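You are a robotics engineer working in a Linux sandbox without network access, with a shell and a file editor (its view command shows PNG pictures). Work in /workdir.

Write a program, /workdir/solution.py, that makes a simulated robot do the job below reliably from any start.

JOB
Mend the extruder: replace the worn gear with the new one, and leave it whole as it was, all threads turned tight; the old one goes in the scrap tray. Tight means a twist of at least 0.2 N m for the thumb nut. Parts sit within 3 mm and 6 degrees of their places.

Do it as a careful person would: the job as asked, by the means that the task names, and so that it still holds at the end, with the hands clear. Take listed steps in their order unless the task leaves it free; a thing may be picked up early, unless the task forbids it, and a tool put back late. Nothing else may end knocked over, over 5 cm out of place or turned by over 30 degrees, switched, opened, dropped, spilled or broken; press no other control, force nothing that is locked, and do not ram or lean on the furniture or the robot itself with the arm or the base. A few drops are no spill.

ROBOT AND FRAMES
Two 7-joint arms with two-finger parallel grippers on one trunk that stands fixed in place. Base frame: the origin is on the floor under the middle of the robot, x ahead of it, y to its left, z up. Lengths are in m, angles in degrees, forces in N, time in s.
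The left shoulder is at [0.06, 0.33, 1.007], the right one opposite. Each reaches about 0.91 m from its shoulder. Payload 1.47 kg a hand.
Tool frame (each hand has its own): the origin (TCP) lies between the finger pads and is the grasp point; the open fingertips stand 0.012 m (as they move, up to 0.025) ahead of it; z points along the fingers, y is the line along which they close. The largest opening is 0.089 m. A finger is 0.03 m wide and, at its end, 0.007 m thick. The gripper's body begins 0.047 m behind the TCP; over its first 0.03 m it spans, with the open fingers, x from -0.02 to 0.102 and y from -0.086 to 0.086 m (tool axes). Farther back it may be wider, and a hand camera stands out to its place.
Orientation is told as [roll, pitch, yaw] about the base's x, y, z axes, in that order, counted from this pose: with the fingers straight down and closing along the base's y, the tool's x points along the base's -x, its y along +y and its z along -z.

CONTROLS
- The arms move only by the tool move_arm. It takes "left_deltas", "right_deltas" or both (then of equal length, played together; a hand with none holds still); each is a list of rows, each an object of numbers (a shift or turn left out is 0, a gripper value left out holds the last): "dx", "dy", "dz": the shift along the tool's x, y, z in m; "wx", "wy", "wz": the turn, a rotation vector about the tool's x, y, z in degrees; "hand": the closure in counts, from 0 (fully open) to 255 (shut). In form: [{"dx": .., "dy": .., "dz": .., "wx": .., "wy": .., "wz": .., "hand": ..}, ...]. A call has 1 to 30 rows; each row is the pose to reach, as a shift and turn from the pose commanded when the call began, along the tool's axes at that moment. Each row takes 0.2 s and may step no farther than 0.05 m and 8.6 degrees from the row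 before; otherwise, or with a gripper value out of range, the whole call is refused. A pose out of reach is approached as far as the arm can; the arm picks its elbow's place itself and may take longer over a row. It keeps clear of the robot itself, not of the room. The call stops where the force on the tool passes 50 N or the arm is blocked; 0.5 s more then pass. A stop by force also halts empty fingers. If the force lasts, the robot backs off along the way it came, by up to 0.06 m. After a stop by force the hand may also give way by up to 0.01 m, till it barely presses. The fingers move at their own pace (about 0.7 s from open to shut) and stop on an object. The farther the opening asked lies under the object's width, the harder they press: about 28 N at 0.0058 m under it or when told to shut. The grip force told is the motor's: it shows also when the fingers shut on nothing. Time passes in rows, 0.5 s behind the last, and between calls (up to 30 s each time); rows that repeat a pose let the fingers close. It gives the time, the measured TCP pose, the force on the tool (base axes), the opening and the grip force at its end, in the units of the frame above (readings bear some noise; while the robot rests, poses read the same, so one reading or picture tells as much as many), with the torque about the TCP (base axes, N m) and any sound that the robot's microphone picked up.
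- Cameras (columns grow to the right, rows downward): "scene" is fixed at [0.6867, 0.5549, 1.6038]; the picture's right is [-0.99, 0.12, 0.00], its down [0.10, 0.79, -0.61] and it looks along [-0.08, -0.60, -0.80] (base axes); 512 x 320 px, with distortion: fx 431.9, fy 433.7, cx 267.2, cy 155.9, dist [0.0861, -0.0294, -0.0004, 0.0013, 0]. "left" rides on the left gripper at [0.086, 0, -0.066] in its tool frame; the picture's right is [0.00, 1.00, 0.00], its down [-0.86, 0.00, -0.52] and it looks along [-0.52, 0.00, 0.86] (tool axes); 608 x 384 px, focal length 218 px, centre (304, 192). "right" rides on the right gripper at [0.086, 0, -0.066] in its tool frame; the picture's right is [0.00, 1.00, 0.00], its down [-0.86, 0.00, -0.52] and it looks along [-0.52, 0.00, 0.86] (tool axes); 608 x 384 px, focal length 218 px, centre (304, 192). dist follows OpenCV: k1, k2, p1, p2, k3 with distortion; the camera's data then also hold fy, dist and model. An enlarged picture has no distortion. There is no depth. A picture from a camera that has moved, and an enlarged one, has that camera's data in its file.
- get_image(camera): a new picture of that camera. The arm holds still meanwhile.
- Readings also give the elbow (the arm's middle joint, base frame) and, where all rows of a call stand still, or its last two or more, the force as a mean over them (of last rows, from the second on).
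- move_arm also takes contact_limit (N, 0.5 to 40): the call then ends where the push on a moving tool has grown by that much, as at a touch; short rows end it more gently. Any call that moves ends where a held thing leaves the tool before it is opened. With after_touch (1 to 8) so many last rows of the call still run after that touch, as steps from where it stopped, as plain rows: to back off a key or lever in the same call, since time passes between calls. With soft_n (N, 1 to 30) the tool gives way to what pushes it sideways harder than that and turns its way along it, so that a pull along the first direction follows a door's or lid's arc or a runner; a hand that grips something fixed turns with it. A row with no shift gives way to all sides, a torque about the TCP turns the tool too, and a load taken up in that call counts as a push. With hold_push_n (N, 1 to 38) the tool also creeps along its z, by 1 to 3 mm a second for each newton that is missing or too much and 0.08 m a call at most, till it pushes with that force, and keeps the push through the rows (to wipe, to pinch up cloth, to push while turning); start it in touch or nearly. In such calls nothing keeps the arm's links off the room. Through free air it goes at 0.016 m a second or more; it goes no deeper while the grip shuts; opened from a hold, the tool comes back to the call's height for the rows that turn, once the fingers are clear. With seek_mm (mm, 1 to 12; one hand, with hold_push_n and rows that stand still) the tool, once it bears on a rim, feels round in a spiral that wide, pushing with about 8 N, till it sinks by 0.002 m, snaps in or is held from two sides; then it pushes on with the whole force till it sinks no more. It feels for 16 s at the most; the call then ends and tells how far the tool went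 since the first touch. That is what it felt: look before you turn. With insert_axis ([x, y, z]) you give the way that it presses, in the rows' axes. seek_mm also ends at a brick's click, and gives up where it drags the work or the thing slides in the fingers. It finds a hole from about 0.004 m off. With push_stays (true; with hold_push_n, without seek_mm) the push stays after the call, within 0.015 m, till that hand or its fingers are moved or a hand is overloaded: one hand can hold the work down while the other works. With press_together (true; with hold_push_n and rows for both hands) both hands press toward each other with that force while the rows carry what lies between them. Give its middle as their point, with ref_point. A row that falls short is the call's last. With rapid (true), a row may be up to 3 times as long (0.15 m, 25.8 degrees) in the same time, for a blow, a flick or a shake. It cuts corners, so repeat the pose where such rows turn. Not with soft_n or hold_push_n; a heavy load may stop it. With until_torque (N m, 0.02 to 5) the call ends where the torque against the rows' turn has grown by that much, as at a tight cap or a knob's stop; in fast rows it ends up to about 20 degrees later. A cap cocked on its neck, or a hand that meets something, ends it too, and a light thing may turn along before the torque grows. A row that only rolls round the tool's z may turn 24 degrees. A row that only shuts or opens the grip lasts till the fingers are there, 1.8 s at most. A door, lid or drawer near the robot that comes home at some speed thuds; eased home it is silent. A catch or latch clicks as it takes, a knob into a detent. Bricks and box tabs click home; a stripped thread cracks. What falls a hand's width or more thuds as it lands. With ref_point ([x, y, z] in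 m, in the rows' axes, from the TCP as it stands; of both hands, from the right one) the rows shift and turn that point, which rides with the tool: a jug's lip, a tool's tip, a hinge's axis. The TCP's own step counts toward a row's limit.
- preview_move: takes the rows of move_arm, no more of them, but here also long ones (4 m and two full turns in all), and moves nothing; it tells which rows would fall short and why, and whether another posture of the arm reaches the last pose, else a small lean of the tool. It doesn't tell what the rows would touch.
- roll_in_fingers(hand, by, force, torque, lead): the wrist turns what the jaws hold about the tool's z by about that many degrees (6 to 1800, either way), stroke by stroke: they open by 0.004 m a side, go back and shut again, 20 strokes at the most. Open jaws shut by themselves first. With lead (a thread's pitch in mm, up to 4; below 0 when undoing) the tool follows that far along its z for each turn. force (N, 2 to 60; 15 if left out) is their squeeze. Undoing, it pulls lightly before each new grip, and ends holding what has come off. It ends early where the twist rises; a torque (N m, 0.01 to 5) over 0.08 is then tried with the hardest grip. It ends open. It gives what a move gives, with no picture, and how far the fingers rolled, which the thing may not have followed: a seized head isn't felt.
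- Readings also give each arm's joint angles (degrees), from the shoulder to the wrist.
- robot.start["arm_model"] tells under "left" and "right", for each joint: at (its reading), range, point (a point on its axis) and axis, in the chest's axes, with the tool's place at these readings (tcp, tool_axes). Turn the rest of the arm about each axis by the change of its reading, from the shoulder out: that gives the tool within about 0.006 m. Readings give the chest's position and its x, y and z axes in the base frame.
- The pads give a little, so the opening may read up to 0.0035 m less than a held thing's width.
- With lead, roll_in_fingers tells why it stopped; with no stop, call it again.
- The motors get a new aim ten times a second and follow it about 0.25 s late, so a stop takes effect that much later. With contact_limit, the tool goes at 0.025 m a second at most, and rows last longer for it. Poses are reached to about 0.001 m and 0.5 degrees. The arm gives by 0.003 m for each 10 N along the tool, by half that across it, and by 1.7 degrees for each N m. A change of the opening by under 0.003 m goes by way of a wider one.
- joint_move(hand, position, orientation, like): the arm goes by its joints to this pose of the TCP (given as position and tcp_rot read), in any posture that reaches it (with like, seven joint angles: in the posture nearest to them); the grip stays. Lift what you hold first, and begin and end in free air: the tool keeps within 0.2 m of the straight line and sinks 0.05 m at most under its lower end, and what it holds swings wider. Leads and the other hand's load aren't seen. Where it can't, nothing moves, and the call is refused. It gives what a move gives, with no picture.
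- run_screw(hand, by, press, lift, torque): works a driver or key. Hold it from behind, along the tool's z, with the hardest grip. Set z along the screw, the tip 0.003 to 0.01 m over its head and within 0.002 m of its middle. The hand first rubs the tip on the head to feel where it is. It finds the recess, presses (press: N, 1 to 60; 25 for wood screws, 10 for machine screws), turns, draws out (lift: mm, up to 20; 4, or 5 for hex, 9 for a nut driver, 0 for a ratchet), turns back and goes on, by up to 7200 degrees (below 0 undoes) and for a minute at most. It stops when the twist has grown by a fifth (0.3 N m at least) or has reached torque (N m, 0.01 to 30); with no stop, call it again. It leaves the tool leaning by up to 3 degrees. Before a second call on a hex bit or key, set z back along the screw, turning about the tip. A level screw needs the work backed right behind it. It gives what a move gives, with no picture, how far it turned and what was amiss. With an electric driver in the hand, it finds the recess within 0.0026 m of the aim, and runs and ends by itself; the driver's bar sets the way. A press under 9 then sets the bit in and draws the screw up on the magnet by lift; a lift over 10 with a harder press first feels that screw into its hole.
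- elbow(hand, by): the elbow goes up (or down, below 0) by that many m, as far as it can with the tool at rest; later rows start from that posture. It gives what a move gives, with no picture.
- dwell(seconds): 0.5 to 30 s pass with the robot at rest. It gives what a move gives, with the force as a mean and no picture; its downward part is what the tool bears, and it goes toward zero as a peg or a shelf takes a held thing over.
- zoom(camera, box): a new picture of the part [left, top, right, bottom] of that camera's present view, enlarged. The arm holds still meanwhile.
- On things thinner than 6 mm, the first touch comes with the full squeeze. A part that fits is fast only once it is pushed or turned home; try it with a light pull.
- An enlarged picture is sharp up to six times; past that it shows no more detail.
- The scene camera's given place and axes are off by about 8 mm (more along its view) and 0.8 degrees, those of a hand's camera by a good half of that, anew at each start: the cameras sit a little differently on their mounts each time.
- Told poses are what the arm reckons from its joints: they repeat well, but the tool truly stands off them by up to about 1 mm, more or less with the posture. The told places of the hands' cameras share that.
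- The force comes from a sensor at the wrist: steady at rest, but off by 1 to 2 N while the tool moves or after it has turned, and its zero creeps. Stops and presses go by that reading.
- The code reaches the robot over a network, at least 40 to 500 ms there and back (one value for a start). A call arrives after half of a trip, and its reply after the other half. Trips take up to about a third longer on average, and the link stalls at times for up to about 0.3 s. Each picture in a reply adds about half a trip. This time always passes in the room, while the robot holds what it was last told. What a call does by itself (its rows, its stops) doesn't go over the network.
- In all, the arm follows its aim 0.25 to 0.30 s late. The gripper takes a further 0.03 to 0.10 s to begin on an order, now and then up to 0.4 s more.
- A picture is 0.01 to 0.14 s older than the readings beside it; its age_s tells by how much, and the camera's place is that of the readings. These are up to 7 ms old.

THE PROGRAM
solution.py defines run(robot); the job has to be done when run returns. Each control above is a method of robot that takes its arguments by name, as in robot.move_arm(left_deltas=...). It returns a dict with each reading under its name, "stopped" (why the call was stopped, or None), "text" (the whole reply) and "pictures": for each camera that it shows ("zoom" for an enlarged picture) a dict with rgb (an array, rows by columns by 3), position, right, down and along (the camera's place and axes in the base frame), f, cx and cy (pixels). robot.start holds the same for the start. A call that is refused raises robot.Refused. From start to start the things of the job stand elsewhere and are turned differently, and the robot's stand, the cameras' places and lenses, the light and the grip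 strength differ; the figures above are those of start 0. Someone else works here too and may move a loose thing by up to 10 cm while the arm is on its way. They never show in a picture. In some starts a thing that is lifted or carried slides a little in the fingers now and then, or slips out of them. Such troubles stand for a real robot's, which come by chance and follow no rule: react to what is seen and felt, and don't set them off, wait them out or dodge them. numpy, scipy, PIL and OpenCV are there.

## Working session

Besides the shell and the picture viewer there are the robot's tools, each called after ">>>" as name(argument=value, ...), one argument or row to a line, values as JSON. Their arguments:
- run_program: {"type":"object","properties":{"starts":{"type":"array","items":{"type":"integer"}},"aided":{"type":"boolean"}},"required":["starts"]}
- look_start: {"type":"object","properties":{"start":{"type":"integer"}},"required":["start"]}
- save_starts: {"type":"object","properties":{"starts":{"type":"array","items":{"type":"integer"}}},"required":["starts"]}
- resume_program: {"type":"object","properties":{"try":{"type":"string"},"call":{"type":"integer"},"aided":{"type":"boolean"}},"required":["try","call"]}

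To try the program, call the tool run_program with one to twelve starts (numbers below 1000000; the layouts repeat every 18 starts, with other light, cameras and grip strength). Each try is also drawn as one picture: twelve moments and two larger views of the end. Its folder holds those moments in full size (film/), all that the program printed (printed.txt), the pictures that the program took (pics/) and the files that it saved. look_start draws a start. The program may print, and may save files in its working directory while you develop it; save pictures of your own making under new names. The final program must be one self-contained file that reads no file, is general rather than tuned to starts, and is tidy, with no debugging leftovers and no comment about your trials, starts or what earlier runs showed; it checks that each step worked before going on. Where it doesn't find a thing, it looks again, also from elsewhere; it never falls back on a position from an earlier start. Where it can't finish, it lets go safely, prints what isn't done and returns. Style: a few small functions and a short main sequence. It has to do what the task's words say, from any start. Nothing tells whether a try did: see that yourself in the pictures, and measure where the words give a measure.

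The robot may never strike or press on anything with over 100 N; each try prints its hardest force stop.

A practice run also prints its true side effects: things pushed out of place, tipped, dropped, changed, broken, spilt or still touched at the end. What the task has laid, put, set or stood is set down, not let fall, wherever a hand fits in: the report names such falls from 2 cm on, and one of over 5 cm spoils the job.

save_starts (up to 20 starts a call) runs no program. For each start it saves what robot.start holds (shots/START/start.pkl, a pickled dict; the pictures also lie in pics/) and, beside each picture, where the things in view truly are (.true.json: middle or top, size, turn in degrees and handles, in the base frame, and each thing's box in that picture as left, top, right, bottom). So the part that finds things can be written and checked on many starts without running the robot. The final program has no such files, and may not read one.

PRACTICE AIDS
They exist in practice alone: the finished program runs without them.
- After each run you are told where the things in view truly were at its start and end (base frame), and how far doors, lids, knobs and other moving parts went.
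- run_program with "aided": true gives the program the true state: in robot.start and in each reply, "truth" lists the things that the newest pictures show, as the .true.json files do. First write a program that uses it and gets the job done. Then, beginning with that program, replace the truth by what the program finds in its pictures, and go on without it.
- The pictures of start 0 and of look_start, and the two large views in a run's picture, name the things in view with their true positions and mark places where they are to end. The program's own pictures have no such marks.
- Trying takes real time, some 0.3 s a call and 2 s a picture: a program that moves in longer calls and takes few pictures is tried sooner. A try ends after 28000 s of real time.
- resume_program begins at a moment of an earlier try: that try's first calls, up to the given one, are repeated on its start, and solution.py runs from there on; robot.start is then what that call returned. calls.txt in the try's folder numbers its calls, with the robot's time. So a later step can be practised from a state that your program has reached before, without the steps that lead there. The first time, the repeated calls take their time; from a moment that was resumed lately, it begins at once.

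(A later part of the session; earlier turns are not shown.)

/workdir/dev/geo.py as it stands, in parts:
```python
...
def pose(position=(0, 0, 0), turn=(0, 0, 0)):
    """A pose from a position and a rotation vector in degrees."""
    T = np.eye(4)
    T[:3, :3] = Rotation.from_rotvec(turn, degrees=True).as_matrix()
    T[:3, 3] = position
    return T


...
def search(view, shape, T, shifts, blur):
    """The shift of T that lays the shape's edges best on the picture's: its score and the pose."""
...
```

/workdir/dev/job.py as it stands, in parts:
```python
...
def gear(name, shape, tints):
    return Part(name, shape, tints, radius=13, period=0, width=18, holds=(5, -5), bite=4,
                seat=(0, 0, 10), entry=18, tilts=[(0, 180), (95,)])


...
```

>>> run_program(
  starts=[0,5,10,12,1,2,4,9,13,14,16,17],
  aided=true,
)

```text
start 0: the program ran to its end; ended at 2533 s after 1178 calls; force stops 0; side effects: ex gear on the floor; picture: runs/012_start0/film.png
truly, at the start (base frame, m): new gear middle [0.71, 0.143, 0.75], turned 166.0 degrees; gear cover middle [0.677, 0.058, 0.826], turned -135.0 degrees; thumb nut middle [0.706, 0.063, 0.837], turned -135.0 degrees; worn gear middle [0.677, 0.058, 0.81], turned -135.0 degrees; scrap tray top [0.603, -0.059, 0.744], turned -135.0 degrees; scrap tray middle [0.603, -0.059, 0.749], turned -135.0 degrees
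truly, at the end (base frame, m): gear cover middle [0.544, 0.054, 0.744], turned 150.0 degrees; thumb nut middle [0.438, 0.032, 0.747], turned 135.0 degrees; worn gear middle [0.606, -0.058, 0.754], turned -153.0 degrees; scrap tray top [0.603, -0.059, 0.744], turned -135.0 degrees; extruder middle [0.678, 0.058, 0.788], turned -135.0 degrees; scrap tray middle [0.603, -0.059, 0.749], turned -135.0 degrees; spares tray middle [0.754, 0.179, 0.745], turned -135.0 degrees; extruder leaflet middle [0.909, -0.097, 0.873], turned -137.0 degrees; folded blue t-shirt middle [0.858, 0.345, 0.771], turned -134.0 degrees; folded blue t-shirt middle [0.867, 0.342, 0.75], turned -136.0 degrees
Mishap: the new gear is nowhere to be seen.
Mishap: the new gear is nowhere to be seen.
Not done: fit the new gear, fit the cover, screw the thumb nut on tight.
END t 2533.2 calls 1178

start 5: the program ran to its end; ended at 1752 s after 696 calls; force stops 0; side effects: none; picture: runs/012_start5/film.png
truly, at the start (base frame, m): new gear middle [0.671, 0.066, 0.754], turned 93.0 degrees; gear cover middle [0.642, -0.048, 0.826], turned -135.0 degrees; thumb nut middle [0.671, -0.043, 0.837], turned -135.0 degrees; worn gear middle [0.642, -0.048, 0.81], turned -135.0 degrees; scrap tray top [0.568, -0.165, 0.744], turned -135.0 degrees; scrap tray middle [0.568, -0.165, 0.749], turned -135.0 degrees; extruder middle [0.642, -0.048, 0.788], turned -135.0 degrees
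truly, at the end (base frame, m): new gear middle [0.642, -0.049, 0.81], turned 128.0 degrees; gear cover middle [0.642, -0.049, 0.826], turned -136.0 degrees; thumb nut middle [0.671, -0.045, 0.837], turned -129.0 degrees; worn gear middle [0.565, -0.163, 0.754], turned -142.0 degrees; scrap tray top [0.568, -0.165, 0.744], turned -135.0 degrees; extruder middle [0.642, -0.049, 0.788], turned -136.0 degrees; extruder leaflet middle [0.864, -0.164, 0.873], turned -129.0 degrees; spares tray middle [0.702, 0.074, 0.745], turned -116.0 degrees; scrap tray middle [0.568, -0.165, 0.749], turned -135.0 degrees; folded blue t-shirt middle [0.822, 0.239, 0.771], turned -134.0 degrees; folded blue t-shirt middle [0.832, 0.236, 0.75], turned -136.0 degrees
TEST righted new gear ([0.419, 0.04, 0.75], 150.0, 0)
Mishap: the fingers met something at the thumb nut.
The extruder is mended.
END t 1751.4 calls 696

start 10: the program ran to its end; ended at 1872 s after 921 calls; force stops 0; side effects: ex gear is still touched; ex base is still touched; picture: runs/012_start10/film.png
truly, at the start (base frame, m): new gear middle [0.532, 0.074, 0.75], turned -103.0 degrees; gear cover middle [0.438, 0.07, 0.826], turned -90.0 degrees; thumb nut middle [0.455, 0.094, 0.837], turned -90.0 degrees; worn gear middle [0.438, 0.07, 0.81], turned -90.0 degrees; scrap tray top [0.468, -0.065, 0.744], turned -90.0 degrees; scrap tray middle [0.468, -0.065, 0.749], turned -90.0 degrees; extruder middle [0.438, 0.07, 0.788], turned -90.0 degrees; spares tray middle [0.468, 0.205, 0.745], turned -90.0 degrees; extruder leaflet middle [0.727, 0.096, 0.873], turned -86.0 degrees; folded blue t-shirt middle [0.362, 0.4, 0.771], turned -89.0 degrees; folded blue t-shirt middle [0.371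, 0.405, 0.75], turned -91.0 degrees
truly, at the end (base frame, m): new gear middle [0.514, 0.135, 0.763], turned -95.0 degrees; gear cover middle [0.274, -0.088, 0.744], turned -62.0 degrees; worn gear middle [0.439, 0.07, 0.81], turned -90.0 degrees; scrap tray top [0.468, -0.065, 0.744], turned -90.0 degrees; spares tray middle [0.468, 0.205, 0.745], turned -90.0 degrees; extruder middle [0.439, 0.07, 0.788], turned -90.0 degrees; scrap tray middle [0.468, -0.065, 0.749], turned -90.0 degrees; extruder leaflet middle [0.727, 0.096, 0.873], turned -86.0 degrees; folded blue t-shirt middle [0.362, 0.4, 0.771], turned -89.0 degrees
Mishap: the new gear did not come to stand.
Mishap: the new gear did not come to stand.
Not done: put the worn gear in the scrap tray, fit the new gear, fit the cover, screw the thumb nut on tight.
END t 1872.0 calls 901

start 12: the program ran to its end; ended at 899 s after 466 calls; force stops 0; side effects: none; picture: runs/012_start12/film.png
truly, at the start (base frame, m): new gear middle [0.427, 0.138, 0.754], turned 90.0 degrees; gear cover middle [0.488, 0.02, 0.826], turned -90.0 degrees; thumb nut middle [0.505, 0.044, 0.837], turned -90.0 degrees; worn gear middle [0.488, 0.02, 0.81], turned -90.0 degrees; scrap tray top [0.518, -0.115, 0.744], turned -90.0 degrees; spares tray middle [0.452, 0.156, 0.745], turned -81.0 degrees; folded blue t-shirt middle [0.412, 0.35, 0.771], turned -89.0 degrees; extruder middle [0.488, 0.02, 0.788], turned -90.0 degrees; folded blue t-shirt middle [0.421, 0.355, 0.75], turned -91.0 degrees; extruder leaflet middle [0.743, 0.077, 0.873], turned -103.0 degrees; scrap tray middle [0.518, -0.115, 0.749], turned -90.0 degrees
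truly, at the end (base frame, m): new gear middle [0.488, 0.021, 0.81], turned 124.0 degrees; gear cover middle [0.488, 0.021, 0.826], turned -90.0 degrees; thumb nut middle [0.505, 0.045, 0.837], turned 26.0 degrees; worn gear middle [0.519, -0.113, 0.754], turned -90.0 degrees; scrap tray top [0.518, -0.115, 0.744], turned -90.0 degrees; extruder middle [0.488, 0.021, 0.788], turned -90.0 degrees; spares tray middle [0.453, 0.156, 0.745], turned -81.0 degrees; extruder leaflet middle [0.743, 0.077, 0.873], turned -103.0 degrees; scrap tray middle [0.518, -0.115, 0.749], turned -90.0 degrees; folded blue t-shirt middle [0.412, 0.35, 0.771], turned -89.0 degrees
Mishap: the new gear has slipped out of the fingers.
TEST found new gear [474.  105.4 751.1] tilt 1 ([0.473, 0.105, 0.75], 113.0, 0)
The extruder is mended.
END t 898.8 calls 466

start 1: the program ran to its end; ended at 773 s after 379 calls; force stops 0; side effects: ex nut on the floor; picture: runs/012_start1/film.png
truly, at the start (base frame, m): new gear middle [0.721, 0.015, 0.75], turned 121.0 degrees; gear cover middle [0.571, 0.023, 0.826], turned -135.0 degrees; thumb nut middle [0.6, 0.028, 0.837], turned -135.0 degrees; worn gear middle [0.571, 0.023, 0.81], turned -135.0 degrees; scrap tray top [0.497, -0.094, 0.744], turned -135.0 degrees; scrap tray middle [0.497, -0.094, 0.749], turned -135.0 degrees; extruder middle [0.571, 0.023, 0.788], turned -135.0 degrees
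truly, at the end (base frame, m): new gear middle [0.721, 0.015, 0.75], turned 121.0 degrees; gear cover middle [0.572, 0.023, 0.826], turned -135.0 degrees; worn gear middle [0.572, 0.023, 0.81], turned -135.0 degrees; scrap tray top [0.497, -0.094, 0.744], turned -135.0 degrees; extruder middle [0.572, 0.023, 0.788], turned -135.0 degrees; scrap tray middle [0.497, -0.094, 0.749], turned -135.0 degrees; spares tray middle [0.688, 0.097, 0.745], turned -135.0 degrees; extruder leaflet middle [0.836, -0.134, 0.873], turned -148.0 degrees; folded blue t-shirt middle [0.752, 0.309, 0.771], turned -134.0 degrees; folded blue t-shirt middle [0.761, 0.306, 0.75], turned -136.0 degrees
Mishap: the thumb nut is nowhere to be seen.
Mishap: the thumb nut is nowhere to be seen.
Not done: take off the thumb nut, take off the cover, put the worn gear in the scrap tray, fit the new gear, f
END t 772.8 calls 379

start 2: the program ran to its end; ended at 736 s after 354 calls; force stops 0; side effects: ex gear worn was dropped, not set down; picture: runs/012_start2/film.png
truly, at the start (base frame, m): new gear middle [0.709, -0.049, 0.75], turned -84.0 degrees; gear cover middle [0.607, 0.058, 0.826], turned -135.0 degrees; thumb nut middle [0.636, 0.063, 0.837], turned -135.0 degrees; worn gear middle [0.607, 0.058, 0.81], turned -135.0 degrees; scrap tray top [0.532, -0.059, 0.744], turned -135.0 degrees; scrap tray middle [0.532, -0.059, 0.749], turned -135.0 degrees; extruder middle [0.607, 0.058, 0.788], turned -135.0 degrees; spares tray middle [0.723, 0.132, 0.745], turned -135.0 degrees; extruder leaflet middle [0.82, -0.147, 0.873], turned -136.0 degrees
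truly, at the end (base frame, m): new gear middle [0.607, 0.058, 0.81], turned 148.0 degrees; gear cover middle [0.608, 0.058, 0.826], turned -135.0 degrees; thumb nut middle [0.636, 0.063, 0.837], turned -84.0 degrees; worn gear middle [0.532, -0.059, 0.754], turned -177.0 degrees; scrap tray top [0.533, -0.059, 0.744], turned -135.0 degrees; extruder middle [0.607, 0.058, 0.788], turned -135.0 degrees; spares tray middle [0.723, 0.132, 0.745], turned -135.0 degrees; scrap tray middle [0.533, -0.059, 0.749], turned -135.0 degrees; extruder leaflet middle [0.82, -0.147, 0.873], turned -136.0 degrees; folded blue t-shirt middle [0.787, 0.345, 0.771], turned -134.0 degrees; folded blue t-shirt middle [0.796, 0.342, 0.75], turned -136.0 degrees
Mishap: the new gear has slipped out of the fingers.
TEST found new gear [607.9 128.  765.4] tilt 1 ([0.609, 0.129, 0.764], -118.0, 0)
The extruder is mended.
END t 736.3 calls 354

start 4: the program ran to its end; ended at 1513 s after 595 calls; force stops 0; side effects: none; picture: runs/012_start4/film.png
truly, at the start (base frame, m): new gear middle [0.587, 0.177, 0.75], turned -71.0 degrees; gear cover middle [0.607, 0.058, 0.826], turned -135.0 degrees; thumb nut middle [0.636, 0.063, 0.837], turned -135.0 degrees; worn gear middle [0.607, 0.058, 0.81], turned -135.0 degrees; scrap tray top [0.532, -0.059, 0.744], turned -135.0 degrees; scrap tray middle [0.532, -0.059, 0.749], turned -135.0 degrees; extruder middle [0.607, 0.058, 0.788], turned -135.0 degrees; extruder leaflet middle [0.795, -0.082, 0.873], turned -128.0 degrees; folded blue t-shirt middle [0.787, 0.345, 0.771], turned -134.0 degrees; spares tray middle [0.723, 0.132, 0.745], turned -135.0 degrees
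truly, at the end (base frame, m): new gear middle [0.587, 0.177, 0.75], turned -71.0 degrees; gear cover middle [0.462, 0.071, 0.744], turned -153.0 degrees; thumb nut middle [0.536, 0.213, 0.747], turned 144.0 degrees; worn gear middle [0.6, 0.018, 0.764], turned 106.0 degrees; scrap tray top [0.532, -0.059, 0.744], turned -134.0 degrees; extruder middle [0.606, 0.058, 0.788], turned -135.0 degrees; scrap tray middle [0.532, -0.059, 0.749], turned -134.0 degrees; extruder leaflet middle [0.795, -0.082, 0.873], turned -128.0 degrees; spares tray middle [0.723, 0.132, 0.745], turned -135.0 degrees; folded blue t-shirt middle [0.787, 0.345, 0.771], turned -134.0 degrees; folded blue t-shirt middle [0.796, 0.342, 0.75], turned -136.0 degrees
Mishap: the hand did not get there (stopped in row 15 (left hand): the force on the tool changed by as much as
Mishap: the hand did not get there (stopped in row 15 (left hand): the force on the tool changed by as much as
Not done: put the worn gear in the scrap tray, fit the new gear, fit the cover, screw the thumb nut on tight.
END t 1513.2 calls 595

start 9: the program ran to its end; ended at 732 s after 385 calls; force stops 0; side effects: ex gear worn was dropped, not set down; picture: runs/012_start9/film.png
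truly, at the start (base frame, m): new gear middle [0.392, 0.019, 0.75], turned -80.0 degrees; gear cover middle [0.536, -0.013, 0.826], turned -135.0 degrees; thumb nut middle [0.565, -0.008, 0.837], turned -135.0 degrees; worn gear middle [0.536, -0.013, 0.81], turned -135.0 degrees; scrap tray top [0.462, -0.129, 0.744], turned -135.0 degrees; scrap tray middle [0.462, -0.129, 0.749], turned -135.0 degrees; extruder middle [0.536, -0.013, 0.788], turned -135.0 degrees; spares tray middle [0.653, 0.061, 0.745], turned -135.0 degrees; extruder leaflet middle [0.742, -0.148, 0.873], turned -141.0 degrees; folded blue t-shirt middle [0.716, 0.274, 0.771], turned -134.0 degrees; folded blue t-shirt middle [0.726, 0.271, 0.75], turned -136.0 degrees
truly, at the end (base frame, m): new gear middle [0.537, -0.012, 0.81], turned -110.0 degrees; gear cover middle [0.537, -0.012, 0.826], turned -135.0 degrees; thumb nut middle [0.565, -0.007, 0.837], turned -114.0 degrees; worn gear middle [0.462, -0.128, 0.754], turned -145.0 degrees; scrap tray top [0.461, -0.13, 0.744], turned -135.0 degrees; extruder middle [0.537, -0.012, 0.788], turned -135.0 degrees; spares tray middle [0.653, 0.061, 0.745], turned -135.0 degrees; extruder leaflet middle [0.742, -0.148, 0.873], turned -141.0 degrees; scrap tray middle [0.461, -0.13, 0.749], turned -135.0 degrees; folded blue t-shirt middle [0.716, 0.274, 0.771], turned -134.0 degrees; folded blue t-shirt middle [0.726, 0.271, 0.75], turned -136.0 degrees
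TEST found new gear [410.5  -1.8 751.5] tilt 0 ([0.41, -0.002, 0.75], -95.0, 0)
Mishap: the cover did not go down onto its seat.
The extruder is mended.
END t 732.1 calls 385

start 13: the program ran to its end; ended at 1211 s after 462 calls; force stops 0; side effects: none; picture: runs/012_start13/film.png
truly, at the start (base frame, m): new gear middle [0.581, 0.157, 0.754], turned 149.0 degrees; gear cover middle [0.536, -0.013, 0.826], turned -135.0 degrees; thumb nut middle [0.565, -0.008, 0.837], turned -135.0 degrees; worn gear middle [0.536, -0.013, 0.81], turned -135.0 degrees; scrap tray top [0.462, -0.129, 0.744], turned -135.0 degrees; scrap tray middle [0.462, -0.129, 0.749], turned -135.0 degrees; extruder middle [0.536, -0.013, 0.788], turned -135.0 degrees; spares tray middle [0.603, 0.13, 0.745], turned -139.0 degrees
truly, at the end (base frame, m): new gear middle [0.581, 0.157, 0.754], turned 149.0 degrees; gear cover middle [0.537, -0.013, 0.826], turned -135.0 degrees; thumb nut middle [0.484, 0.088, 0.752], turned -119.0 degrees; worn gear middle [0.537, -0.012, 0.81], turned -135.0 degrees; scrap tray top [0.462, -0.129, 0.744], turned -135.0 degrees; extruder middle [0.537, -0.012, 0.788], turned -135.0 degrees; spares tray middle [0.604, 0.131, 0.745], turned -139.0 degrees; scrap tray middle [0.462, -0.129, 0.749], turned -135.0 degrees; folded blue t-shirt middle [0.716, 0.274, 0.771], turned -134.0 degrees; extruder leaflet middle [0.745, -0.154, 0.873], turned -146.0 degrees
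Mishap: the fingers met something at the thumb nut.
Mishap: the fingers met something at the thumb nut.
Not done: take off the thumb nut, take off the cover, put the worn gear in the scrap tray, fit the new gear, f
END t 1211.1 calls 462

start 14: the program ran to its end; ended at 842 s after 425 calls; force stops 0; side effects: none; picture: runs/012_start14/film.png
truly, at the start (base frame, m): new gear middle [0.732, -0.023, 0.75], turned -3.0 degrees; gear cover middle [0.536, -0.084, 0.826], turned -135.0 degrees; thumb nut middle [0.565, -0.079, 0.837], turned -135.0 degrees; worn gear middle [0.536, -0.084, 0.81], turned -135.0 degrees; scrap tray top [0.462, -0.2, 0.744], turned -135.0 degrees; scrap tray middle [0.462, -0.2, 0.749], turned -135.0 degrees; extruder middle [0.536, -0.084, 0.788], turned -135.0 degrees; spares tray middle [0.653, -0.009, 0.745], turned -135.0 degrees
truly, at the end (base frame, m): new gear middle [0.537, -0.084, 0.81], turned 57.0 degrees; gear cover middle [0.536, -0.084, 0.826], turned -135.0 degrees; thumb nut middle [0.565, -0.079, 0.837], turned 95.0 degrees; worn gear middle [0.463, -0.199, 0.754], turned 93.0 degrees; scrap tray top [0.461, -0.201, 0.744], turned -135.0 degrees; extruder middle [0.536, -0.084, 0.788], turned -135.0 degrees; spares tray middle [0.654, -0.011, 0.745], turned -135.0 degrees; extruder leaflet middle [0.774, -0.17, 0.873], turned -137.0 degrees; scrap tray middle [0.461, -0.201, 0.749], turned -135.0 degrees; folded blue t-shirt middle [0.716, 0.203, 0.771], turned -134.0 degrees; folded blue t-shirt middle [0.726, 0.2, 0.75], turned -136.0 degrees
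Mishap: the thumb nut has slipped out of the fingers.
TEST found thumb nut [391.4  29.2 748.9] tilt 180 ([0.389, 0.032, 0.747], 103.0, 180)
The extruder is mended.
END t 842.2 calls 425

start 16: the program ran to its end; ended at 559 s after 253 calls; force stops 0; side effects: none; picture: runs/012_start16/film.png
truly, at the start (base frame, m): new gear middle [0.666, 0.021, 0.754], turned -130.0 degrees; gear cover middle [0.536, -0.013, 0.826], turned -135.0 degrees; thumb nut middle [0.565, -0.008, 0.837], turned -135.0 degrees; worn gear middle [0.536, -0.013, 0.81], turned -135.0 degrees; scrap tray top [0.462, -0.129, 0.744], turned -135.0 degrees; scrap tray middle [0.462, -0.129, 0.749], turned -135.0 degrees; extruder middle [0.536, -0.013, 0.788], turned -135.0 degrees; extruder leaflet middle [0.754, -0.168, 0.873], turned -130.0 degrees; spares tray middle [0.65, 0.061, 0.745], turned -145.0 degrees; folded blue t-shirt middle [0.716, 0.274, 0.771], turned -134.0 degrees; folded blue t-shirt middle [0.726, 0.271, 0.75], turned -136.0 degrees
truly, at the end (base frame, m): new gear middle [0.666, 0.021, 0.754], turned -130.0 degrees; gear cover middle [0.395, 0.019, 0.744], turned -149.0 degrees; thumb nut middle [0.492, 0.099, 0.747], turned -141.0 degrees; worn gear middle [0.532, -0.01, 0.81], turned -136.0 degrees; scrap tray top [0.462, -0.129, 0.744], turned -135.0 degrees; extruder middle [0.533, -0.01, 0.788], turned -136.0 degrees; spares tray middle [0.65, 0.061, 0.745], turned -145.0 degrees; scrap tray middle [0.462, -0.129, 0.749], turned -135.0 degrees; extruder leaflet middle [0.754, -0.168, 0.873], turned -130.0 degrees; folded blue t-shirt middle [0.716, 0.274, 0.771], turned -134.0 degrees; folded blue t-shirt middle [0.726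, 0.271, 0.75], turned -136.0 degrees
Mishap: the hand did not get there (stopped in row 13 (left hand): the force on the tool changed by as much as
Mishap: the hand did not get there (stopped in row 12 (left hand): the force on the tool changed by as much as
Not done: take off the cover, put the worn gear in the scrap tray, fit the new gear, fit the cover, screw the 
END t 559.0 calls 253

start 17: the program ran to its end; ended at 365 s after 170 calls; force stops 0; side effects: none; picture: runs/012_start17/film.png
truly, at the start (base frame, m): new gear middle [0.617, 0.16, 0.75], turned -20.0 degrees; gear cover middle [0.571, 0.023, 0.826], turned -135.0 degrees; thumb nut middle [0.6, 0.027, 0.837], turned -135.0 degrees; worn gear middle [0.571, 0.023, 0.81], turned -135.0 degrees; scrap tray top [0.497, -0.094, 0.744], turned -135.0 degrees; extruder middle [0.571, 0.023, 0.788], turned -135.0 degrees; scrap tray middle [0.497, -0.094, 0.749], turned -135.0 degrees; spares tray middle [0.688, 0.097, 0.745], turned -135.0 degrees; folded blue t-shirt middle [0.752, 0.309, 0.771], turned -134.0 degrees; folded blue t-shirt middle [0.761, 0.306, 0.75], turned -136.0 degrees; extruder leaflet middle [0.764, -0.145, 0.873], turned -119.0 degrees
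truly, at the end (base frame, m): new gear middle [0.617, 0.16, 0.75], turned -20.0 degrees; gear cover middle [0.572, 0.022, 0.826], turned -135.0 degrees; thumb nut middle [0.549, 0.06, 0.761], turned -30.0 degrees; worn gear middle [0.572, 0.023, 0.81], turned -135.0 degrees; scrap tray top [0.497, -0.094, 0.744], turned -135.0 degrees; extruder middle [0.572, 0.023, 0.788], turned -135.0 degrees; spares tray middle [0.688, 0.097, 0.745], turned -135.0 degrees; scrap tray middle [0.497, -0.094, 0.749], turned -135.0 degrees; extruder leaflet middle [0.764, -0.145, 0.873], turned -119.0 degrees; folded blue t-shirt middle [0.752, 0.309, 0.771], turned -134.0 degrees; folded blue t-shirt middle [0.761, 0.306, 0.75], turned -136.0 degrees
Mishap: the hand did not get there (stopped in row 13 (left hand): the force on the tool changed by as much as
Mishap: the hand did not get there (stopped in row 13 (left hand): the force on the tool changed by as much as
Not done: take off the thumb nut, take off the cover, put the worn gear in the scrap tray, fit the new gear, f
END t 364.8 calls 170
```

```bash
cd /workdir; cat > ov.py <<'E'
import re,sys
for run in sys.argv[1:]:
    print('==',run); n=0; last=None; rep=0
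    for l in open(f'/workdir/runs/{run}/log.txt'):
        m=re.match(r'\s*(?:FIT )?#(\d+)',l)
        if m: n=int(m.group(1)); continue
        if l.startswith('TROUBLE'):
            head=l[8:].split(' newg(')[0].split(' gear([')[0][:48]
            key={'thumb':'thumb','cover':' gear ?','worn':'worn ?','new':'newg'}
            t=[re.search(v+r'\(\[[^)]*\)',l) for k,v in key.items() if k in head]
            s=head.replace('the ','')+' '+' '.join(x.group(0).replace('0.','.') for x in t if x)
        elif l.startswith('TEST'): s=re.sub(r'\s+',' ',l.strip())[5:].replace('0.','.').replace(', ',',')
        elif l.startswith(('Traceback','  File')) or 'Error' in l: s=l.strip()
        else: continue
        if s==last: rep+=1; continue
        if rep: print(f'   x{rep+1}')
        rep=0; last=s; print(n,s)
    if rep: print(f'   x{rep+1}')
E
python3 ov.py 012_start{0,5,10,12}
```

```text
== 012_start0
11 found new gear [712. 142.7 751.1] tilt 1 ([.71,.143,.75],166.0,0)
105 flipping cover
136 cover has slipped out of fingers  gear([.472,.075,.774],-145.0,90)
144 found cover [675.4 53.5 826. ] tilt 161 ([.472,.075,.774],-145.0,90)
153 fingers did not close on cover  gear([.472,.075,.774],-145.0,90)
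   x2
174 cover looks different each time  gear([.472,.075,.774],-145.0,90)
174 righting cover ([.472,.075,.774],-145.0,90)
179 found cover [659.7 56.1 851.7] tilt 163 ([.472,.075,.774],-145.0,90)
183 cover is not where it should be  gear([.472,.075,.774],-145.0,90)
188 found cover [471.9 77.2 773.7] tilt 90 ([.472,.075,.774],-145.0,90)
206 righted cover ([.483,.104,.744],152.0,0)
206 flipping thumb nut
244 righting thumb nut ([.546,.185,.747],5.0,180)
255 found thumb nut [542. 184. 742.6] tilt 179 ([.546,.185,.747],5.0,180)
285 thumb nut looks different each time thumb([.44,.042,.752],-126.0,90)
310 righted thumb nut ([.438,.032,.747],135.0,0)
310 flipping new gear
316 fingers met something at new gear newg([.71,.143,.75],166.0,0)
   x2
343 found new gear [679.3 141. 748.1] tilt 180 ([.681,.143,.75],166.0,0)
371 new gear has slipped out of fingers newg([.584,.134,.75],31.0,95)
381 found new gear [1266.7 56.4 75.6] tilt 91 ([.584,.134,.75],31.0,95)
384 new gear is not where it should be newg([.584,.134,.75],31.0,95)
384 righting new gear ([.584,.134,.75],31.0,95)
389 found new gear [587. 134.4 748.4] tilt 95 ([.584,.134,.75],31.0,95)
488 new gear won't stand upright newg([.548,.184,.75],-105.0,95)
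   x2
682 new gear won't stand upright newg([.548,.185,.75],-105.0,95)
730 new gear has slipped out of fingers newg([.546,.184,.75],-105.0,95)
730 righted new gear ([.546,.184,.75],-105.0,95)
756 found new gear [549.6 183.4 747.7] tilt 94 ([.546,.184,.75],-105.0,95)
854 new gear won't stand upright newg([.548,.184,.75],-106.0,95)
890 new gear has slipped out of fingers newg([.534,.171,.75],93.0,95)
896 found new gear [536.7 166.8 747.6] tilt 94 ([.533,.167,.75],93.0,95)
909 new gear has slipped out of fingers newg([.357,.142,.485],144.0,63)
927 new gear is nowhere to be seen newg([.068,.445,.01],126.0,95)
   x3
988 found new gear [1259.5 57.4 75.3] tilt 90 ([.068,.445,.01],126.0,95)
991 new gear is not where it should be newg([.068,.445,.01],126.0,95)
1012 new gear is nowhere to be seen newg([.068,.445,.01],126.0,95)
   x3
1071 found new gear [1259.6 57.1 75.3] tilt 90 ([.068,.445,.01],126.0,95)
1074 new gear is not where it should be newg([.068,.445,.01],126.0,95)
1094 found new gear [1258.9 57.4 75.5] tilt 90 ([.068,.445,.01],126.0,95)
1097 new gear is not where it should be newg([.068,.445,.01],126.0,95)
1117 new gear is nowhere to be seen newg([.068,.445,.01],126.0,95)
   x4
== 012_start5
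11 found new gear [667.6 66. 754.4] tilt 1 ([.671,.066,.754],93.0,0)
112 flipping cover
144 fingers did not close on cover  gear([.456,-.008,.744],39.0,180)
154 cover is not where it should be  gear([.401,-.019,.744],39.0,180)
160 found cover [399.7 -17.2 743.5] tilt 0 ([.401,-.019,.744],39.0,180)
178 righting cover ([.562,.077,.744],39.0,179)
182 found cover [56.4 79.5 743.3] tilt 179 ([.562,.077,.744],39.0,179)
212 righted cover ([.436,-.024,.744],-14.0,0)
212 flipping thumb nut
250 righting thumb nut ([.484,-.103,.747],51.0,180)
254 found thumb nut [ 483.9 -10.1 749.2] tilt 179 ([.484,-.103,.747],51.0,180)
278 fingers met something at thumb nut thumb([.418,.045,.752],-45.0,90)
305 fingers met something at thumb nut thumb([.42,.041,.752],-44.0,90)
332 fingers met something at thumb nut thumb([.5,-.056,.752],-58.0,90)
378 fingers met something at thumb nut thumb([.515,-.088,.752],-62.0,90)
378 righted thumb nut ([.515,-.088,.752],-62.0,90)
378 flipping new gear
384 fingers met something at new gear newg([.671,.066,.754],93.0,0)
   x2
404 a move was cut short (out of reach) 
427 found new gear [686.1 73.6 753.4] tilt 180 ([.685,.073,.754],104.0,0)
445 new gear is not where it should be newg([.473,-.093,.75],122.0,95)
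445 righting new gear ([.473,-.093,.75],122.0,95)
449 found new gear [471.8 -93.6 75.3] tilt 95 ([.473,-.093,.75],122.0,95)
509 righted new gear ([.419,.04,.75],15.0,0)
585 fingers met something at thumb nut thumb([.515,-.087,.752],-63.0,90)
== 012_start10
12 found new gear [531.9 73.4 75.5] tilt 1 ([.532,.074,.75],-103.0,0)
106 flipping cover
157 fingers did not close on cover  gear([.302,-.093,.744],-6.0,180)
163 cover is not where it should be  gear([.302,-.093,.744],-6.0,180)
171 found cover [44.5 63.1 819.8] tilt 162 ([.302,-.093,.744],-6.0,180)
174 cover is not where it should be  gear([.302,-.093,.744],-6.0,180)
179 found cover [304.4 -93.8 742.5] tilt 1 ([.302,-.093,.744],-6.0,180)
197 righting cover ([.311,.139,.744],-67.0,180)
201 found cover [313.5 139.3 74.8] tilt 180 ([.311,.139,.744],-67.0,180)
205 hand did not get there (out of reach) 
210 cover is not where it should be  gear([.307,.233,.744],-66.0,180)
216 found cover [311.2 235.3 741.7] tilt 179 ([.307,.233,.744],-66.0,180)
265 righted cover ([.274,-.088,.744],-62.0,0)
265 flipping thumb nut
360 thumb nut won't stand upright thumb([.353,-.024,.752],-14.0,90)
457 thumb nut won't stand upright thumb([.354,-.024,.752],-14.0,90)
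554 thumb nut won't stand upright thumb([.353,-.025,.752],-14.0,90)
651 thumb nut won't stand upright thumb([.353,-.024,.752],-14.0,90)
651 righting thumb nut ([.353,-.024,.752],-14.0,90)
658 found thumb nut [354.6 -21.1 751.6] tilt 90 ([.353,-.024,.752],-14.0,90)
680 righted thumb nut ([.383,-.024,.94],11.0,10)
680 flipping new gear
685 thumb nut has slipped out of fingers thumb([.382,-.025,.747],114.0,0)
702 new gear did not come to stand newg([.386,-.024,.766],-121.0,80)
709 new gear did not come to stand newg([.385,-.04,.765],-122.0,80)
716 new gear did not come to stand newg([.514,.135,.763],-96.0,79)
716 righting new gear ([.514,.135,.763],-96.0,79)
722 new gear did not come to stand newg([.514,.135,.763],-97.0,80)
729 new gear did not come to stand newg([.514,.135,.763],-96.0,80)
736 new gear did not come to stand newg([.514,.135,.763],-97.0,80)
743 new gear did not come to stand newg([.514,.135,.764],-96.0,79)
743 righted new gear ([.514,.135,.764],-96.0,79)
796 new gear did not come to stand newg([.513,.135,.763],-96.0,79)
803 new gear did not come to stand newg([.515,.134,.764],-96.0,79)
810 new gear did not come to stand newg([.514,.135,.763],-96.0,79)
   x2
824 new gear did not come to stand newg([.514,.134,.764],-95.0,79)
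831 new gear did not come to stand newg([.514,.135,.763],-96.0,79)
838 new gear did not come to stand newg([.514,.135,.764],-96.0,79)
845 new gear did not come to stand newg([.514,.135,.763],-95.0,79)
852 new gear did not come to stand newg([.513,.135,.764],-96.0,79)
859 new gear did not come to stand newg([.515,.136,.763],-95.0,79)
866 new gear did not come to stand newg([.514,.134,.763],-95.0,79)
   x2
880 new gear did not come to stand newg([.514,.135,.764],-95.0,79)
887 new gear did not come to stand newg([.514,.134,.763],-95.0,78)
894 new gear did not come to stand newg([.513,.135,.764],-95.0,79)
901 new gear did not come to stand newg([.514,.135,.763],-95.0,78)
== 012_start12
11 found new gear [426.6 138.3 755.1] tilt 0 ([.427,.138,.754],9.0,0)
106 flipping cover
137 righting cover ([.325,.104,.744],59.0,180)
146 found cover [325.3 104.9 743.9] tilt 180 ([.325,.104,.744],59.0,180)
176 righted cover ([.324,.104,.744],-121.0,0)
176 flipping thumb nut
214 righting thumb nut ([.356,.023,.749],-107.0,170)
218 found thumb nut [355.2 23.6 746.3] tilt 180 ([.356,.023,.749],-107.0,170)
255 righted thumb nut ([.387,.058,.747],87.0,0)
255 flipping new gear
271 hand did not get there (stopped in row 20 (r 
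   x4
283 righting new gear ([.434,-.059,.783],119.0,72)
286 hand did not get there (stopped in row 20 (r 
   x4
298 righted new gear ([.434,-.058,.783],118.0,72)
303 new gear has slipped out of fingers newg([.473,.105,.75],113.0,0)
333 found new gear [474. 105.4 751.1] tilt 1 ([.473,.105,.75],113.0,0)
```

```bash
cd /workdir; sed -i "s/x.group(0).replace('0.','.')/re.sub(r'\\\\b0\\\\.','.',x.group(0))/; s/\[5:\].replace('0.','.').replace(', ',',')/[5:].replace(', ',',').replace('[0.','[.').replace(',0.',',.')/" ov.py; cat > lg.sh <<'E'
#!/bin/bash
# usage: lg.sh run [from_call] [to_call]
python3 - "$@" <<'PY'
import re,sys
run=sys.argv[1]; a=int(sys.argv[2]) if len(sys.argv)>2 else 0; b=int(sys.argv[3]) if len(sys.argv)>3 else 10**9
n=0; best=None
def flush():
    global best
    if best: print(best[1])
    best=None
R=lambda m:'['+' '.join('%d'%round(float(x)) for x in re.findall(r'-?[\d.]+',m.group(0)))+']'
for l in open(f'/workdir/runs/{run}/log.txt'):
    l=l.rstrip('\n'); m=re.match(r'\s*(?:FIT )?#(\d+)',l)
    if m:
        k=int(m.group(1))
        if k!=n: flush()
        n=k
    if not a<=n<=b or l.startswith('Mishap'): continue
    if l.startswith('TROUBLE'): flush(); print(l.split(' newg(')[0][:80]); continue
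    if l.startswith('  #'):
        l=l.replace('_dropping_play<','').replace('feel<','')
        l=re.sub(r' t\d+ (\w+(<\w+)?)\S* n\d+ h\d* *(\{.*?\})?',r' \1',l)
        l=re.sub(r'(?<= [prF])\[[^\]]*\]',R,l).replace(' F[0 0 0]',''); l=re.sub(r' Mz\S+','',l)
    for p,r in (('stopped in row','row'),(r'the force on the tool changed by as much as was asked.*','touch'),(r' cpu .*',''),(r'\((left|right) hand\)',''),(r'!(left|right) hand out of reach, approached as far as the arm can:','!OOR'),(r' moved \[[^\]]*\]',''),(r'(?<=\w)<\S+(?= share)',''),(r'\s+',' '),(r', ',','),(r'\[ ','['),(r'\b0\.','.'),('; the commanded pose.*','')):
        l=re.sub(p,r,l)
    if l.startswith('FIT'):
        s=float(re.search(r'share (\S+)',l).group(1))
        if not best or s>best[0]: best=(s,l[4:].replace('share ',''))
    else:
        flush(); print(l[:170].strip())
flush()
PY
E
./lg.sh 012_start0 120 137; echo; ./lg.sh 012_start5 126 145; echo; ./lg.sh 012_start10 140 158
```

```text
#120 set_down<lay_a p[467 72 773] r[0 1 148] gap52.1
#121 lower<set_down p[468 73 764] r[0 0 148] F[1 0 1] gap52.1 STOP row 5 : touch
#122 grip<let_gop[467.3 71.9 763.8] r[0 0 148] F[1 0 0] gap66.0
#123 rise<let_gop[466.9 72.8 794.4] r[0 1 148] gap66.0
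#124 cover sight .93 at [468.4 72.5 742.7] yaw 147.4 lean 179.2 intool [-.6 -.1 51.1] true ([.468,.073,.744],147.0,0)
#125 travel<hoverp[466.2 73.1 889.1] r[0 1 148] gap66.0
#126 travel<hoverp[438. 90. 889.1] r[0 50 148] F[2 0 -1] gap66.0
#127 travel<hover p[438 90 803] r[0 50 147] gap66.0
#128 cover sight .96 at [468.3 72.8 742.8] yaw 147.3 lean 179.4 intool [-24.5 -1. 64.4] true ([.468,.073,.744],147.0,0)
#129 approach<take p[439 90 784] r[0 50 147] gap66.0
#130 approach<take p[439 90 764] r[0 50 147] gap66.0
#131 grip<close_onp[438.8 90.9 766. ] r[0 51 147] F[-2 0 4] gap52.1
#132 lower<lift p[439 91 782] r[0 50 147] F[0 0 -1] gap52.1
#133 cover sight_held .92 at [469.1 71.9 758.7] yaw 147.3 lean 179.7 intool [4.1 -.1 41.4] true ([.469,.072,.76],148.0,0)
#134 travel<set_downp[438.6 91.3 889.2] r[0 50 147] gap52.1
#135 travel<set_downp[486.4 59.4 890.3] r[0 -40 148] gap52.1
#136 travel<set_dow p[486 59 847] r[0 -40 148] F[0 0 -1] gap0.0 STOP row 11 : the held thing left the tool
TROUBLE the cover has slipped out of the fingers
#137 grip<back_offp[486.3 59.3 846.7] r[0 -40 148] gap11.9

#126 cover sight_held .86 at [436.8 -23.5 798.1] yaw -140.5 lean 89.3 intool [4.2 .2 39.1] true ([.437,-.024,.799],75.0,91)
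#127 set_down<lay_a p[453 -10 815] r[0 -40 -140] gap52.0
#128 lower<set_down p[453 -10 806] r[0 -40 -140] gap52.0 STOP row 5 : touch
#129 grip<grip_anewp[453.3 -10.1 806.4] r[0 -40 -140] gap66.4
#130 grip_anew<set_downp[425. -33.1 799.3] r[0 50 -141] F[1 0 0] gap66.4
#131 grip<close_onp[424.6 -33. 799.5] r[0 50 -141] F[1 1 0] gap52.0
#132 lower<lift p[425 -33 817] r[0 50 -141] gap52.0
#133 cover sight_held .81 at [440.8 -19.2 787.6] yaw -140.8 lean 100.5 intool [-9.4 -.9 36.1] true ([.436,-.023,.792],18.0,90)
#134 travel<set_downp[424.3 -33.2 889.1] r[0 50 -141] gap52.0
#135 travel<set_downp[423.9 -35.1 889.1] r[0 40 -141] gap52.0
#136 travel<set_dow p[424 -34 832] r[0 40 -141] gap52.0
#138 cover sight_held .88 at [435.6 -24.4 800.9] yaw -141.0 lean 89.9 intool [-8.1 -.6 34.4] true ([.432,-.027,.805],38.0,101)
#139 set_down<lay_a p[424 -34 813] r[0 40 -141] gap52.0
#140 lower<set_down p[425 -34 802] r[0 40 -141] gap52.0 STOP row 5 : touch
#141 grip<grip_anewp[424.4 -34.3 801.7] r[0 40 -141] gap66.4
#142 grip_anew<set_downp[423.9 -33.3 797.1] r[0 50 -141] gap66.4
#143 grip<close_onp[424. -33.2 797.1] r[0 50 -141] gap0.0
#144 grip<close_onp[424. -33.2 797.1] r[0 50 -141] gap66.0
TROUBLE the fingers did not close on the cover
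#145 grip<back_offp[424. -33.2 797.1] r[0 50 -141] gap78.0

#140 set_down<lay_a p[304 -93 815] r[0 -43 120] gap52.1
#141 lower<set_down p[304 -93 807] r[0 -43 120] F[0 0 1] gap52.1 STOP row 5 : touch
#142 grip<grip_anewp[303.5 -92.7 807.3] r[0 -43 120] gap66.5
#143 grip_anew<set_downp[282.9 -58.9 801.6] r[0 50 120] F[0 -2 1] gap66.5
#144 grip<close_onp[283.1 -59.2 801.6] r[0 50 120] F[0 -2 1] gap52.1
#145 lower<lift p[283 -58 820] r[0 50 120] F[0 0 -1] gap52.1
#146 cover sight_held .85 at [293.9 -75.3 792.2] yaw 120.1 lean 99.3 intool [-8. -.1 32.3] true ([.289,-.071,.792],-73.0,90)
#147 travel<set_downp[283.1 -58.4 890.5] r[0 50 120] gap52.1
#148 travel<set_downp[283.3 -58.6 890.8] r[0 41 120] gap52.1
#149 travel<set_dow p[284 -59 830] r[0 41 120] gap52.1
#151 cover sight_held .86 at [292.7 -72. 798.3] yaw 120.0 lean 90.3 intool [-8.7 -.2 33.2] true ([.287,-.068,.8],-60.0,99)
#152 set_down<lay_a p[284 -59 813] r[0 41 120] gap52.1
#153 lower<set_down p[284 -59 804] r[0 41 120] F[0 0 1] gap52.1 STOP row 5 : touch
#154 grip<grip_anewp[283.7 -59.2 804. ] r[0 41 120] gap66.5
#155 grip_anew<set_downp[283.1 -58.8 800.6] r[0 50 120] gap66.5
#156 grip<close_onp[283.1 -58.9 800.6] r[0 50 120] gap0.0
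#157 grip<close_onp[283.1 -58.9 800.6] r[0 50 120] gap66.0
TROUBLE the fingers did not close on the cover
#158 grip<back_offp[283.1 -58.9 800.6] r[0 50 120] gap78.0
```

```bash
cd /workdir; for a in "012_start0 144" "012_start0 147" "012_start0 150" "012_start0 179" "012_start10 171"; do set -- $a; ./lg.sh $1 $2 $2 | head -1; done; ./lg.sh 012_start0 352 372; echo ...; ./lg.sh 012_start0 389 430
```

```text
#144 cover find .77 at [675.4 53.5 826. ] yaw -135.5 lean 161.0 intool [3.6 -3.3 163. ] true ([.472,.075,.774],-145.0,90)
#147 travel<hoverp[670.9 65. 890.1] r[0 10 40] F[0 0 -1] gap66.3
#150 approach<take p[669 62 869] r[0 0 48] F[0 1 0] gap66.3
#179 cover find .66 at [659.7 56.1 851.7] yaw -41.8 lean 163.3 intool [17.4 4.4 138.2] true ([.472,.075,.774],-145.0,90)
#171 cover find .78 at [427.4 70.1 794.8] yaw 90.3 lean 166.6 intool [.8 12.2 194.6] true ([.302,-.093,.744],-60.0,180)
#352 travel<set_downp[679.8 153.6 889.9] r[0 -30 -90] F[1 0 -1] gap19.1
#353 travel<set_downp[530.9 188.2 891.2] r[0 50 163] F[0 0 -1] gap19.1
#354 travel<set_dow p[532 189 793] r[0 50 163] gap19.1
#356 gear sight_held .71 at [548.1 184. 776.4] yaw -106.0 lean 100.9 intool [-1.1 .1 23. ] true ([.548,.185,.777],71.0,80)
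#357 set_down<lay_a p[531 189 775] r[0 50 163] gap19.1
#358 lower<set_down p[531 188 768] r[0 50 163] gap19.1 STOP row 5 : touch
#359 grip<let_gop[531.3 188.3 767.7] r[0 50 163] F[-1 0 0] gap32.3
#360 rise<let_gop[530.7 188.6 797.2] r[0 50 163] gap32.3
#361 gear sight .77 at [548.1 188.9 749. ] yaw -101.9 lean 86.1 intool [-26.5 -5.2 42.9] true ([.548,.189,.75],76.0,95)
#362 travel<hoverp[531.1 188.8 889.8] r[0 50 163] gap32.3
#363 travel<hoverp[560.6 185.7 890.4] r[0 -30 168] F[-1 0 1] gap32.3
#364 travel<hover p[561 186 809] r[0 -30 168] F[0 0 -1] gap32.3
#365 gear sight .87 at [548.4 189. 748.6] yaw -101.9 lean 85.5 intool [17.5 -.1 57.8] true ([.548,.189,.75],76.0,95)
#366 approach<take p[561 186 788] r[0 -30 168] gap32.3
#367 approach<take p[560 187 769] r[0 -30 168] F[0 0 2] gap32.3
#368 grip<close_onp[560.5 186.3 769.2] r[0 -30 168] F[0 -1 1] gap19.1
#369 lower<lift p[560 187 791] r[0 -30 168] gap19.1
#370 gear sight_held .94 at [548.9 189.3 770.3] yaw -100.7 lean 85.6 intool [-1.5 . 23.6] true ([.548,.19,.771],76.0,95)
#371 travel<set_downp[560.9 186.6 890.2] r[0 -30 168] gap0.0 STOP row 5 : the held thing left the tool
TROUBLE the new gear has slipped out of the fingers
#372 grip<back_offp[560.9 186.5 890.1] r[0 -30 168] gap11.9
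...
#389 gear find .88 at [587. 134.4 748.4] yaw -79.9 lean 94.8 intool [66.5 99.1 240.5] true ([.584,.134,.75],31.0,95)
TEST found new gear [587. 134.4 748.4] tilt 95 ([.584,.134,.75],31.0,95)
#390 travel<hoverp[618.7 111.5 929.7] r[0 -18 -174] gap31.7
#391 travel<hoverp[578.7 147.9 890.2] r[0 -30 -61] F[0 1 0] gap31.7
#392 travel<hover p[579 148 808] r[0 -30 -61] gap31.7
#393 gear sight .80 at [584.4 133.7 749.2] yaw -58.9 lean 95.8 intool [16.3 -2.7 57.6] true ([.584,.134,.75],31.0,95)
#394 travel<hoverp[579.4 147.2 890.4] r[0 -30 -61] F[-1 0 0] gap31.7
#395 travel<hoverp[581.3 137.7 890. ] r[0 0 -60] gap31.7
#396 travel<hover p[581 138 810] r[0 0 -60] gap31.7
#397 gear sight .72 at [584.3 133.7 749.5] yaw -60.3 lean 96.0 intool [-5.6 .3 60.2] true ([.584,.134,.75],31.0,95)
#398 approach<take p[582 137 790] r[0 0 -60] gap31.7
#399 approach<take p[582 138 771] r[0 0 -60] gap31.7
#400 grip<close_onp[581.7 137.6 771. ] r[0 0 -60] gap19.1
#401 lower<lift p[581 137 793] r[0 0 -60] gap19.1
#402 gear sight_held .73 at [584.1 133.8 771. ] yaw -60.3 lean 95.6 intool [-4.4 -. 21.4] true ([.584,.134,.771],31.0,95)
#403 travel<set_downp[582.1 137.8 889.8] r[0 0 -60] gap19.1
#404 travel<set_downp[549.8 183.4 889.5] r[0 6 163] gap19.1
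#405 travel<set_dow p[550 183 797] r[0 6 163] F[0 0 -1] gap19.1
#407 gear sight_held .74 at [548.8 183.7 774.7] yaw 163.6 lean 89.7 intool [-4.4 . 21.4] true ([.548,.184,.775],-107.0,89)
#408 set_down<lay_a p[549 184 779] r[0 6 163] F[1 0 -1] gap19.1
#409 lower<set_down p[549 183 772] r[0 6 163] gap19.1 STOP row 5 : touch
#410 grip<let_gop[549.4 182.8 771.5] r[0 6 163] gap32.3
#411 rise<let_gop[548.8 182.9 801.1] r[0 6 163] gap32.3
#412 gear sight .73 at [548.9 183.1 748.9] yaw 163.6 lean 95.7 intool [-6.7 .1 51.2] true ([.548,.184,.75],-105.0,95)
#413 travel<hoverp[550. 183.2 890.4] r[0 6 163] gap32.3
#414 travel<hoverp[553.8 182.1 890.3] r[0 0 163] gap32.3
#415 travel<hover p[553 182 810] r[0 0 163] gap32.3
#416 gear sight .75 at [548.8 183.3 748.7] yaw 161.8 lean 95.8 intool [-5.1 -. 60.7] true ([.548,.184,.75],-105.0,95)
#417 approach<take p[553 182 790] r[0 0 163] gap32.3
#418 approach<take p[553 182 771] r[0 0 163] gap32.3
#419 grip<close_onp[552.5 182.5 770.8] r[0 0 163] gap19.1
#420 lower<lift p[552 182 792] r[0 0 163] F[0 0 -1] gap19.1
#421 gear sight_held .76 at [549.4 183.6 770.1] yaw 163.5 lean 95.0 intool [-4.3 . 21.1] true ([.548,.184,.771],-105.0,94)
#422 travel<set_downp[552.9 182. 890.1] r[0 0 163] gap19.1
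#423 travel<set_downp[550.1 182.8 890.2] r[0 4 163] gap19.1
#424 travel<set_dow p[550 184 796] r[0 5 163] F[0 1 -1] gap19.1
#426 gear sight_held .76 at [548. 184.2 774.2] yaw 163.5 lean 89.9 intool [-4.3 . 21.1] true ([.547,.185,.775],-107.0,89)
#427 set_down<lay_a p[549 183 780] r[0 5 163] gap19.1
#428 lower<set_down p[550 184 771] r[0 4 163] F[0 0 1] gap19.1 STOP row 5 : touch
#429 grip<let_gop[549. 183.6 771. ] r[0 4 163] F[1 0 0] gap32.3
#430 rise<let_gop[549.6 183.6 801. ] r[0 4 163] gap32.3
```

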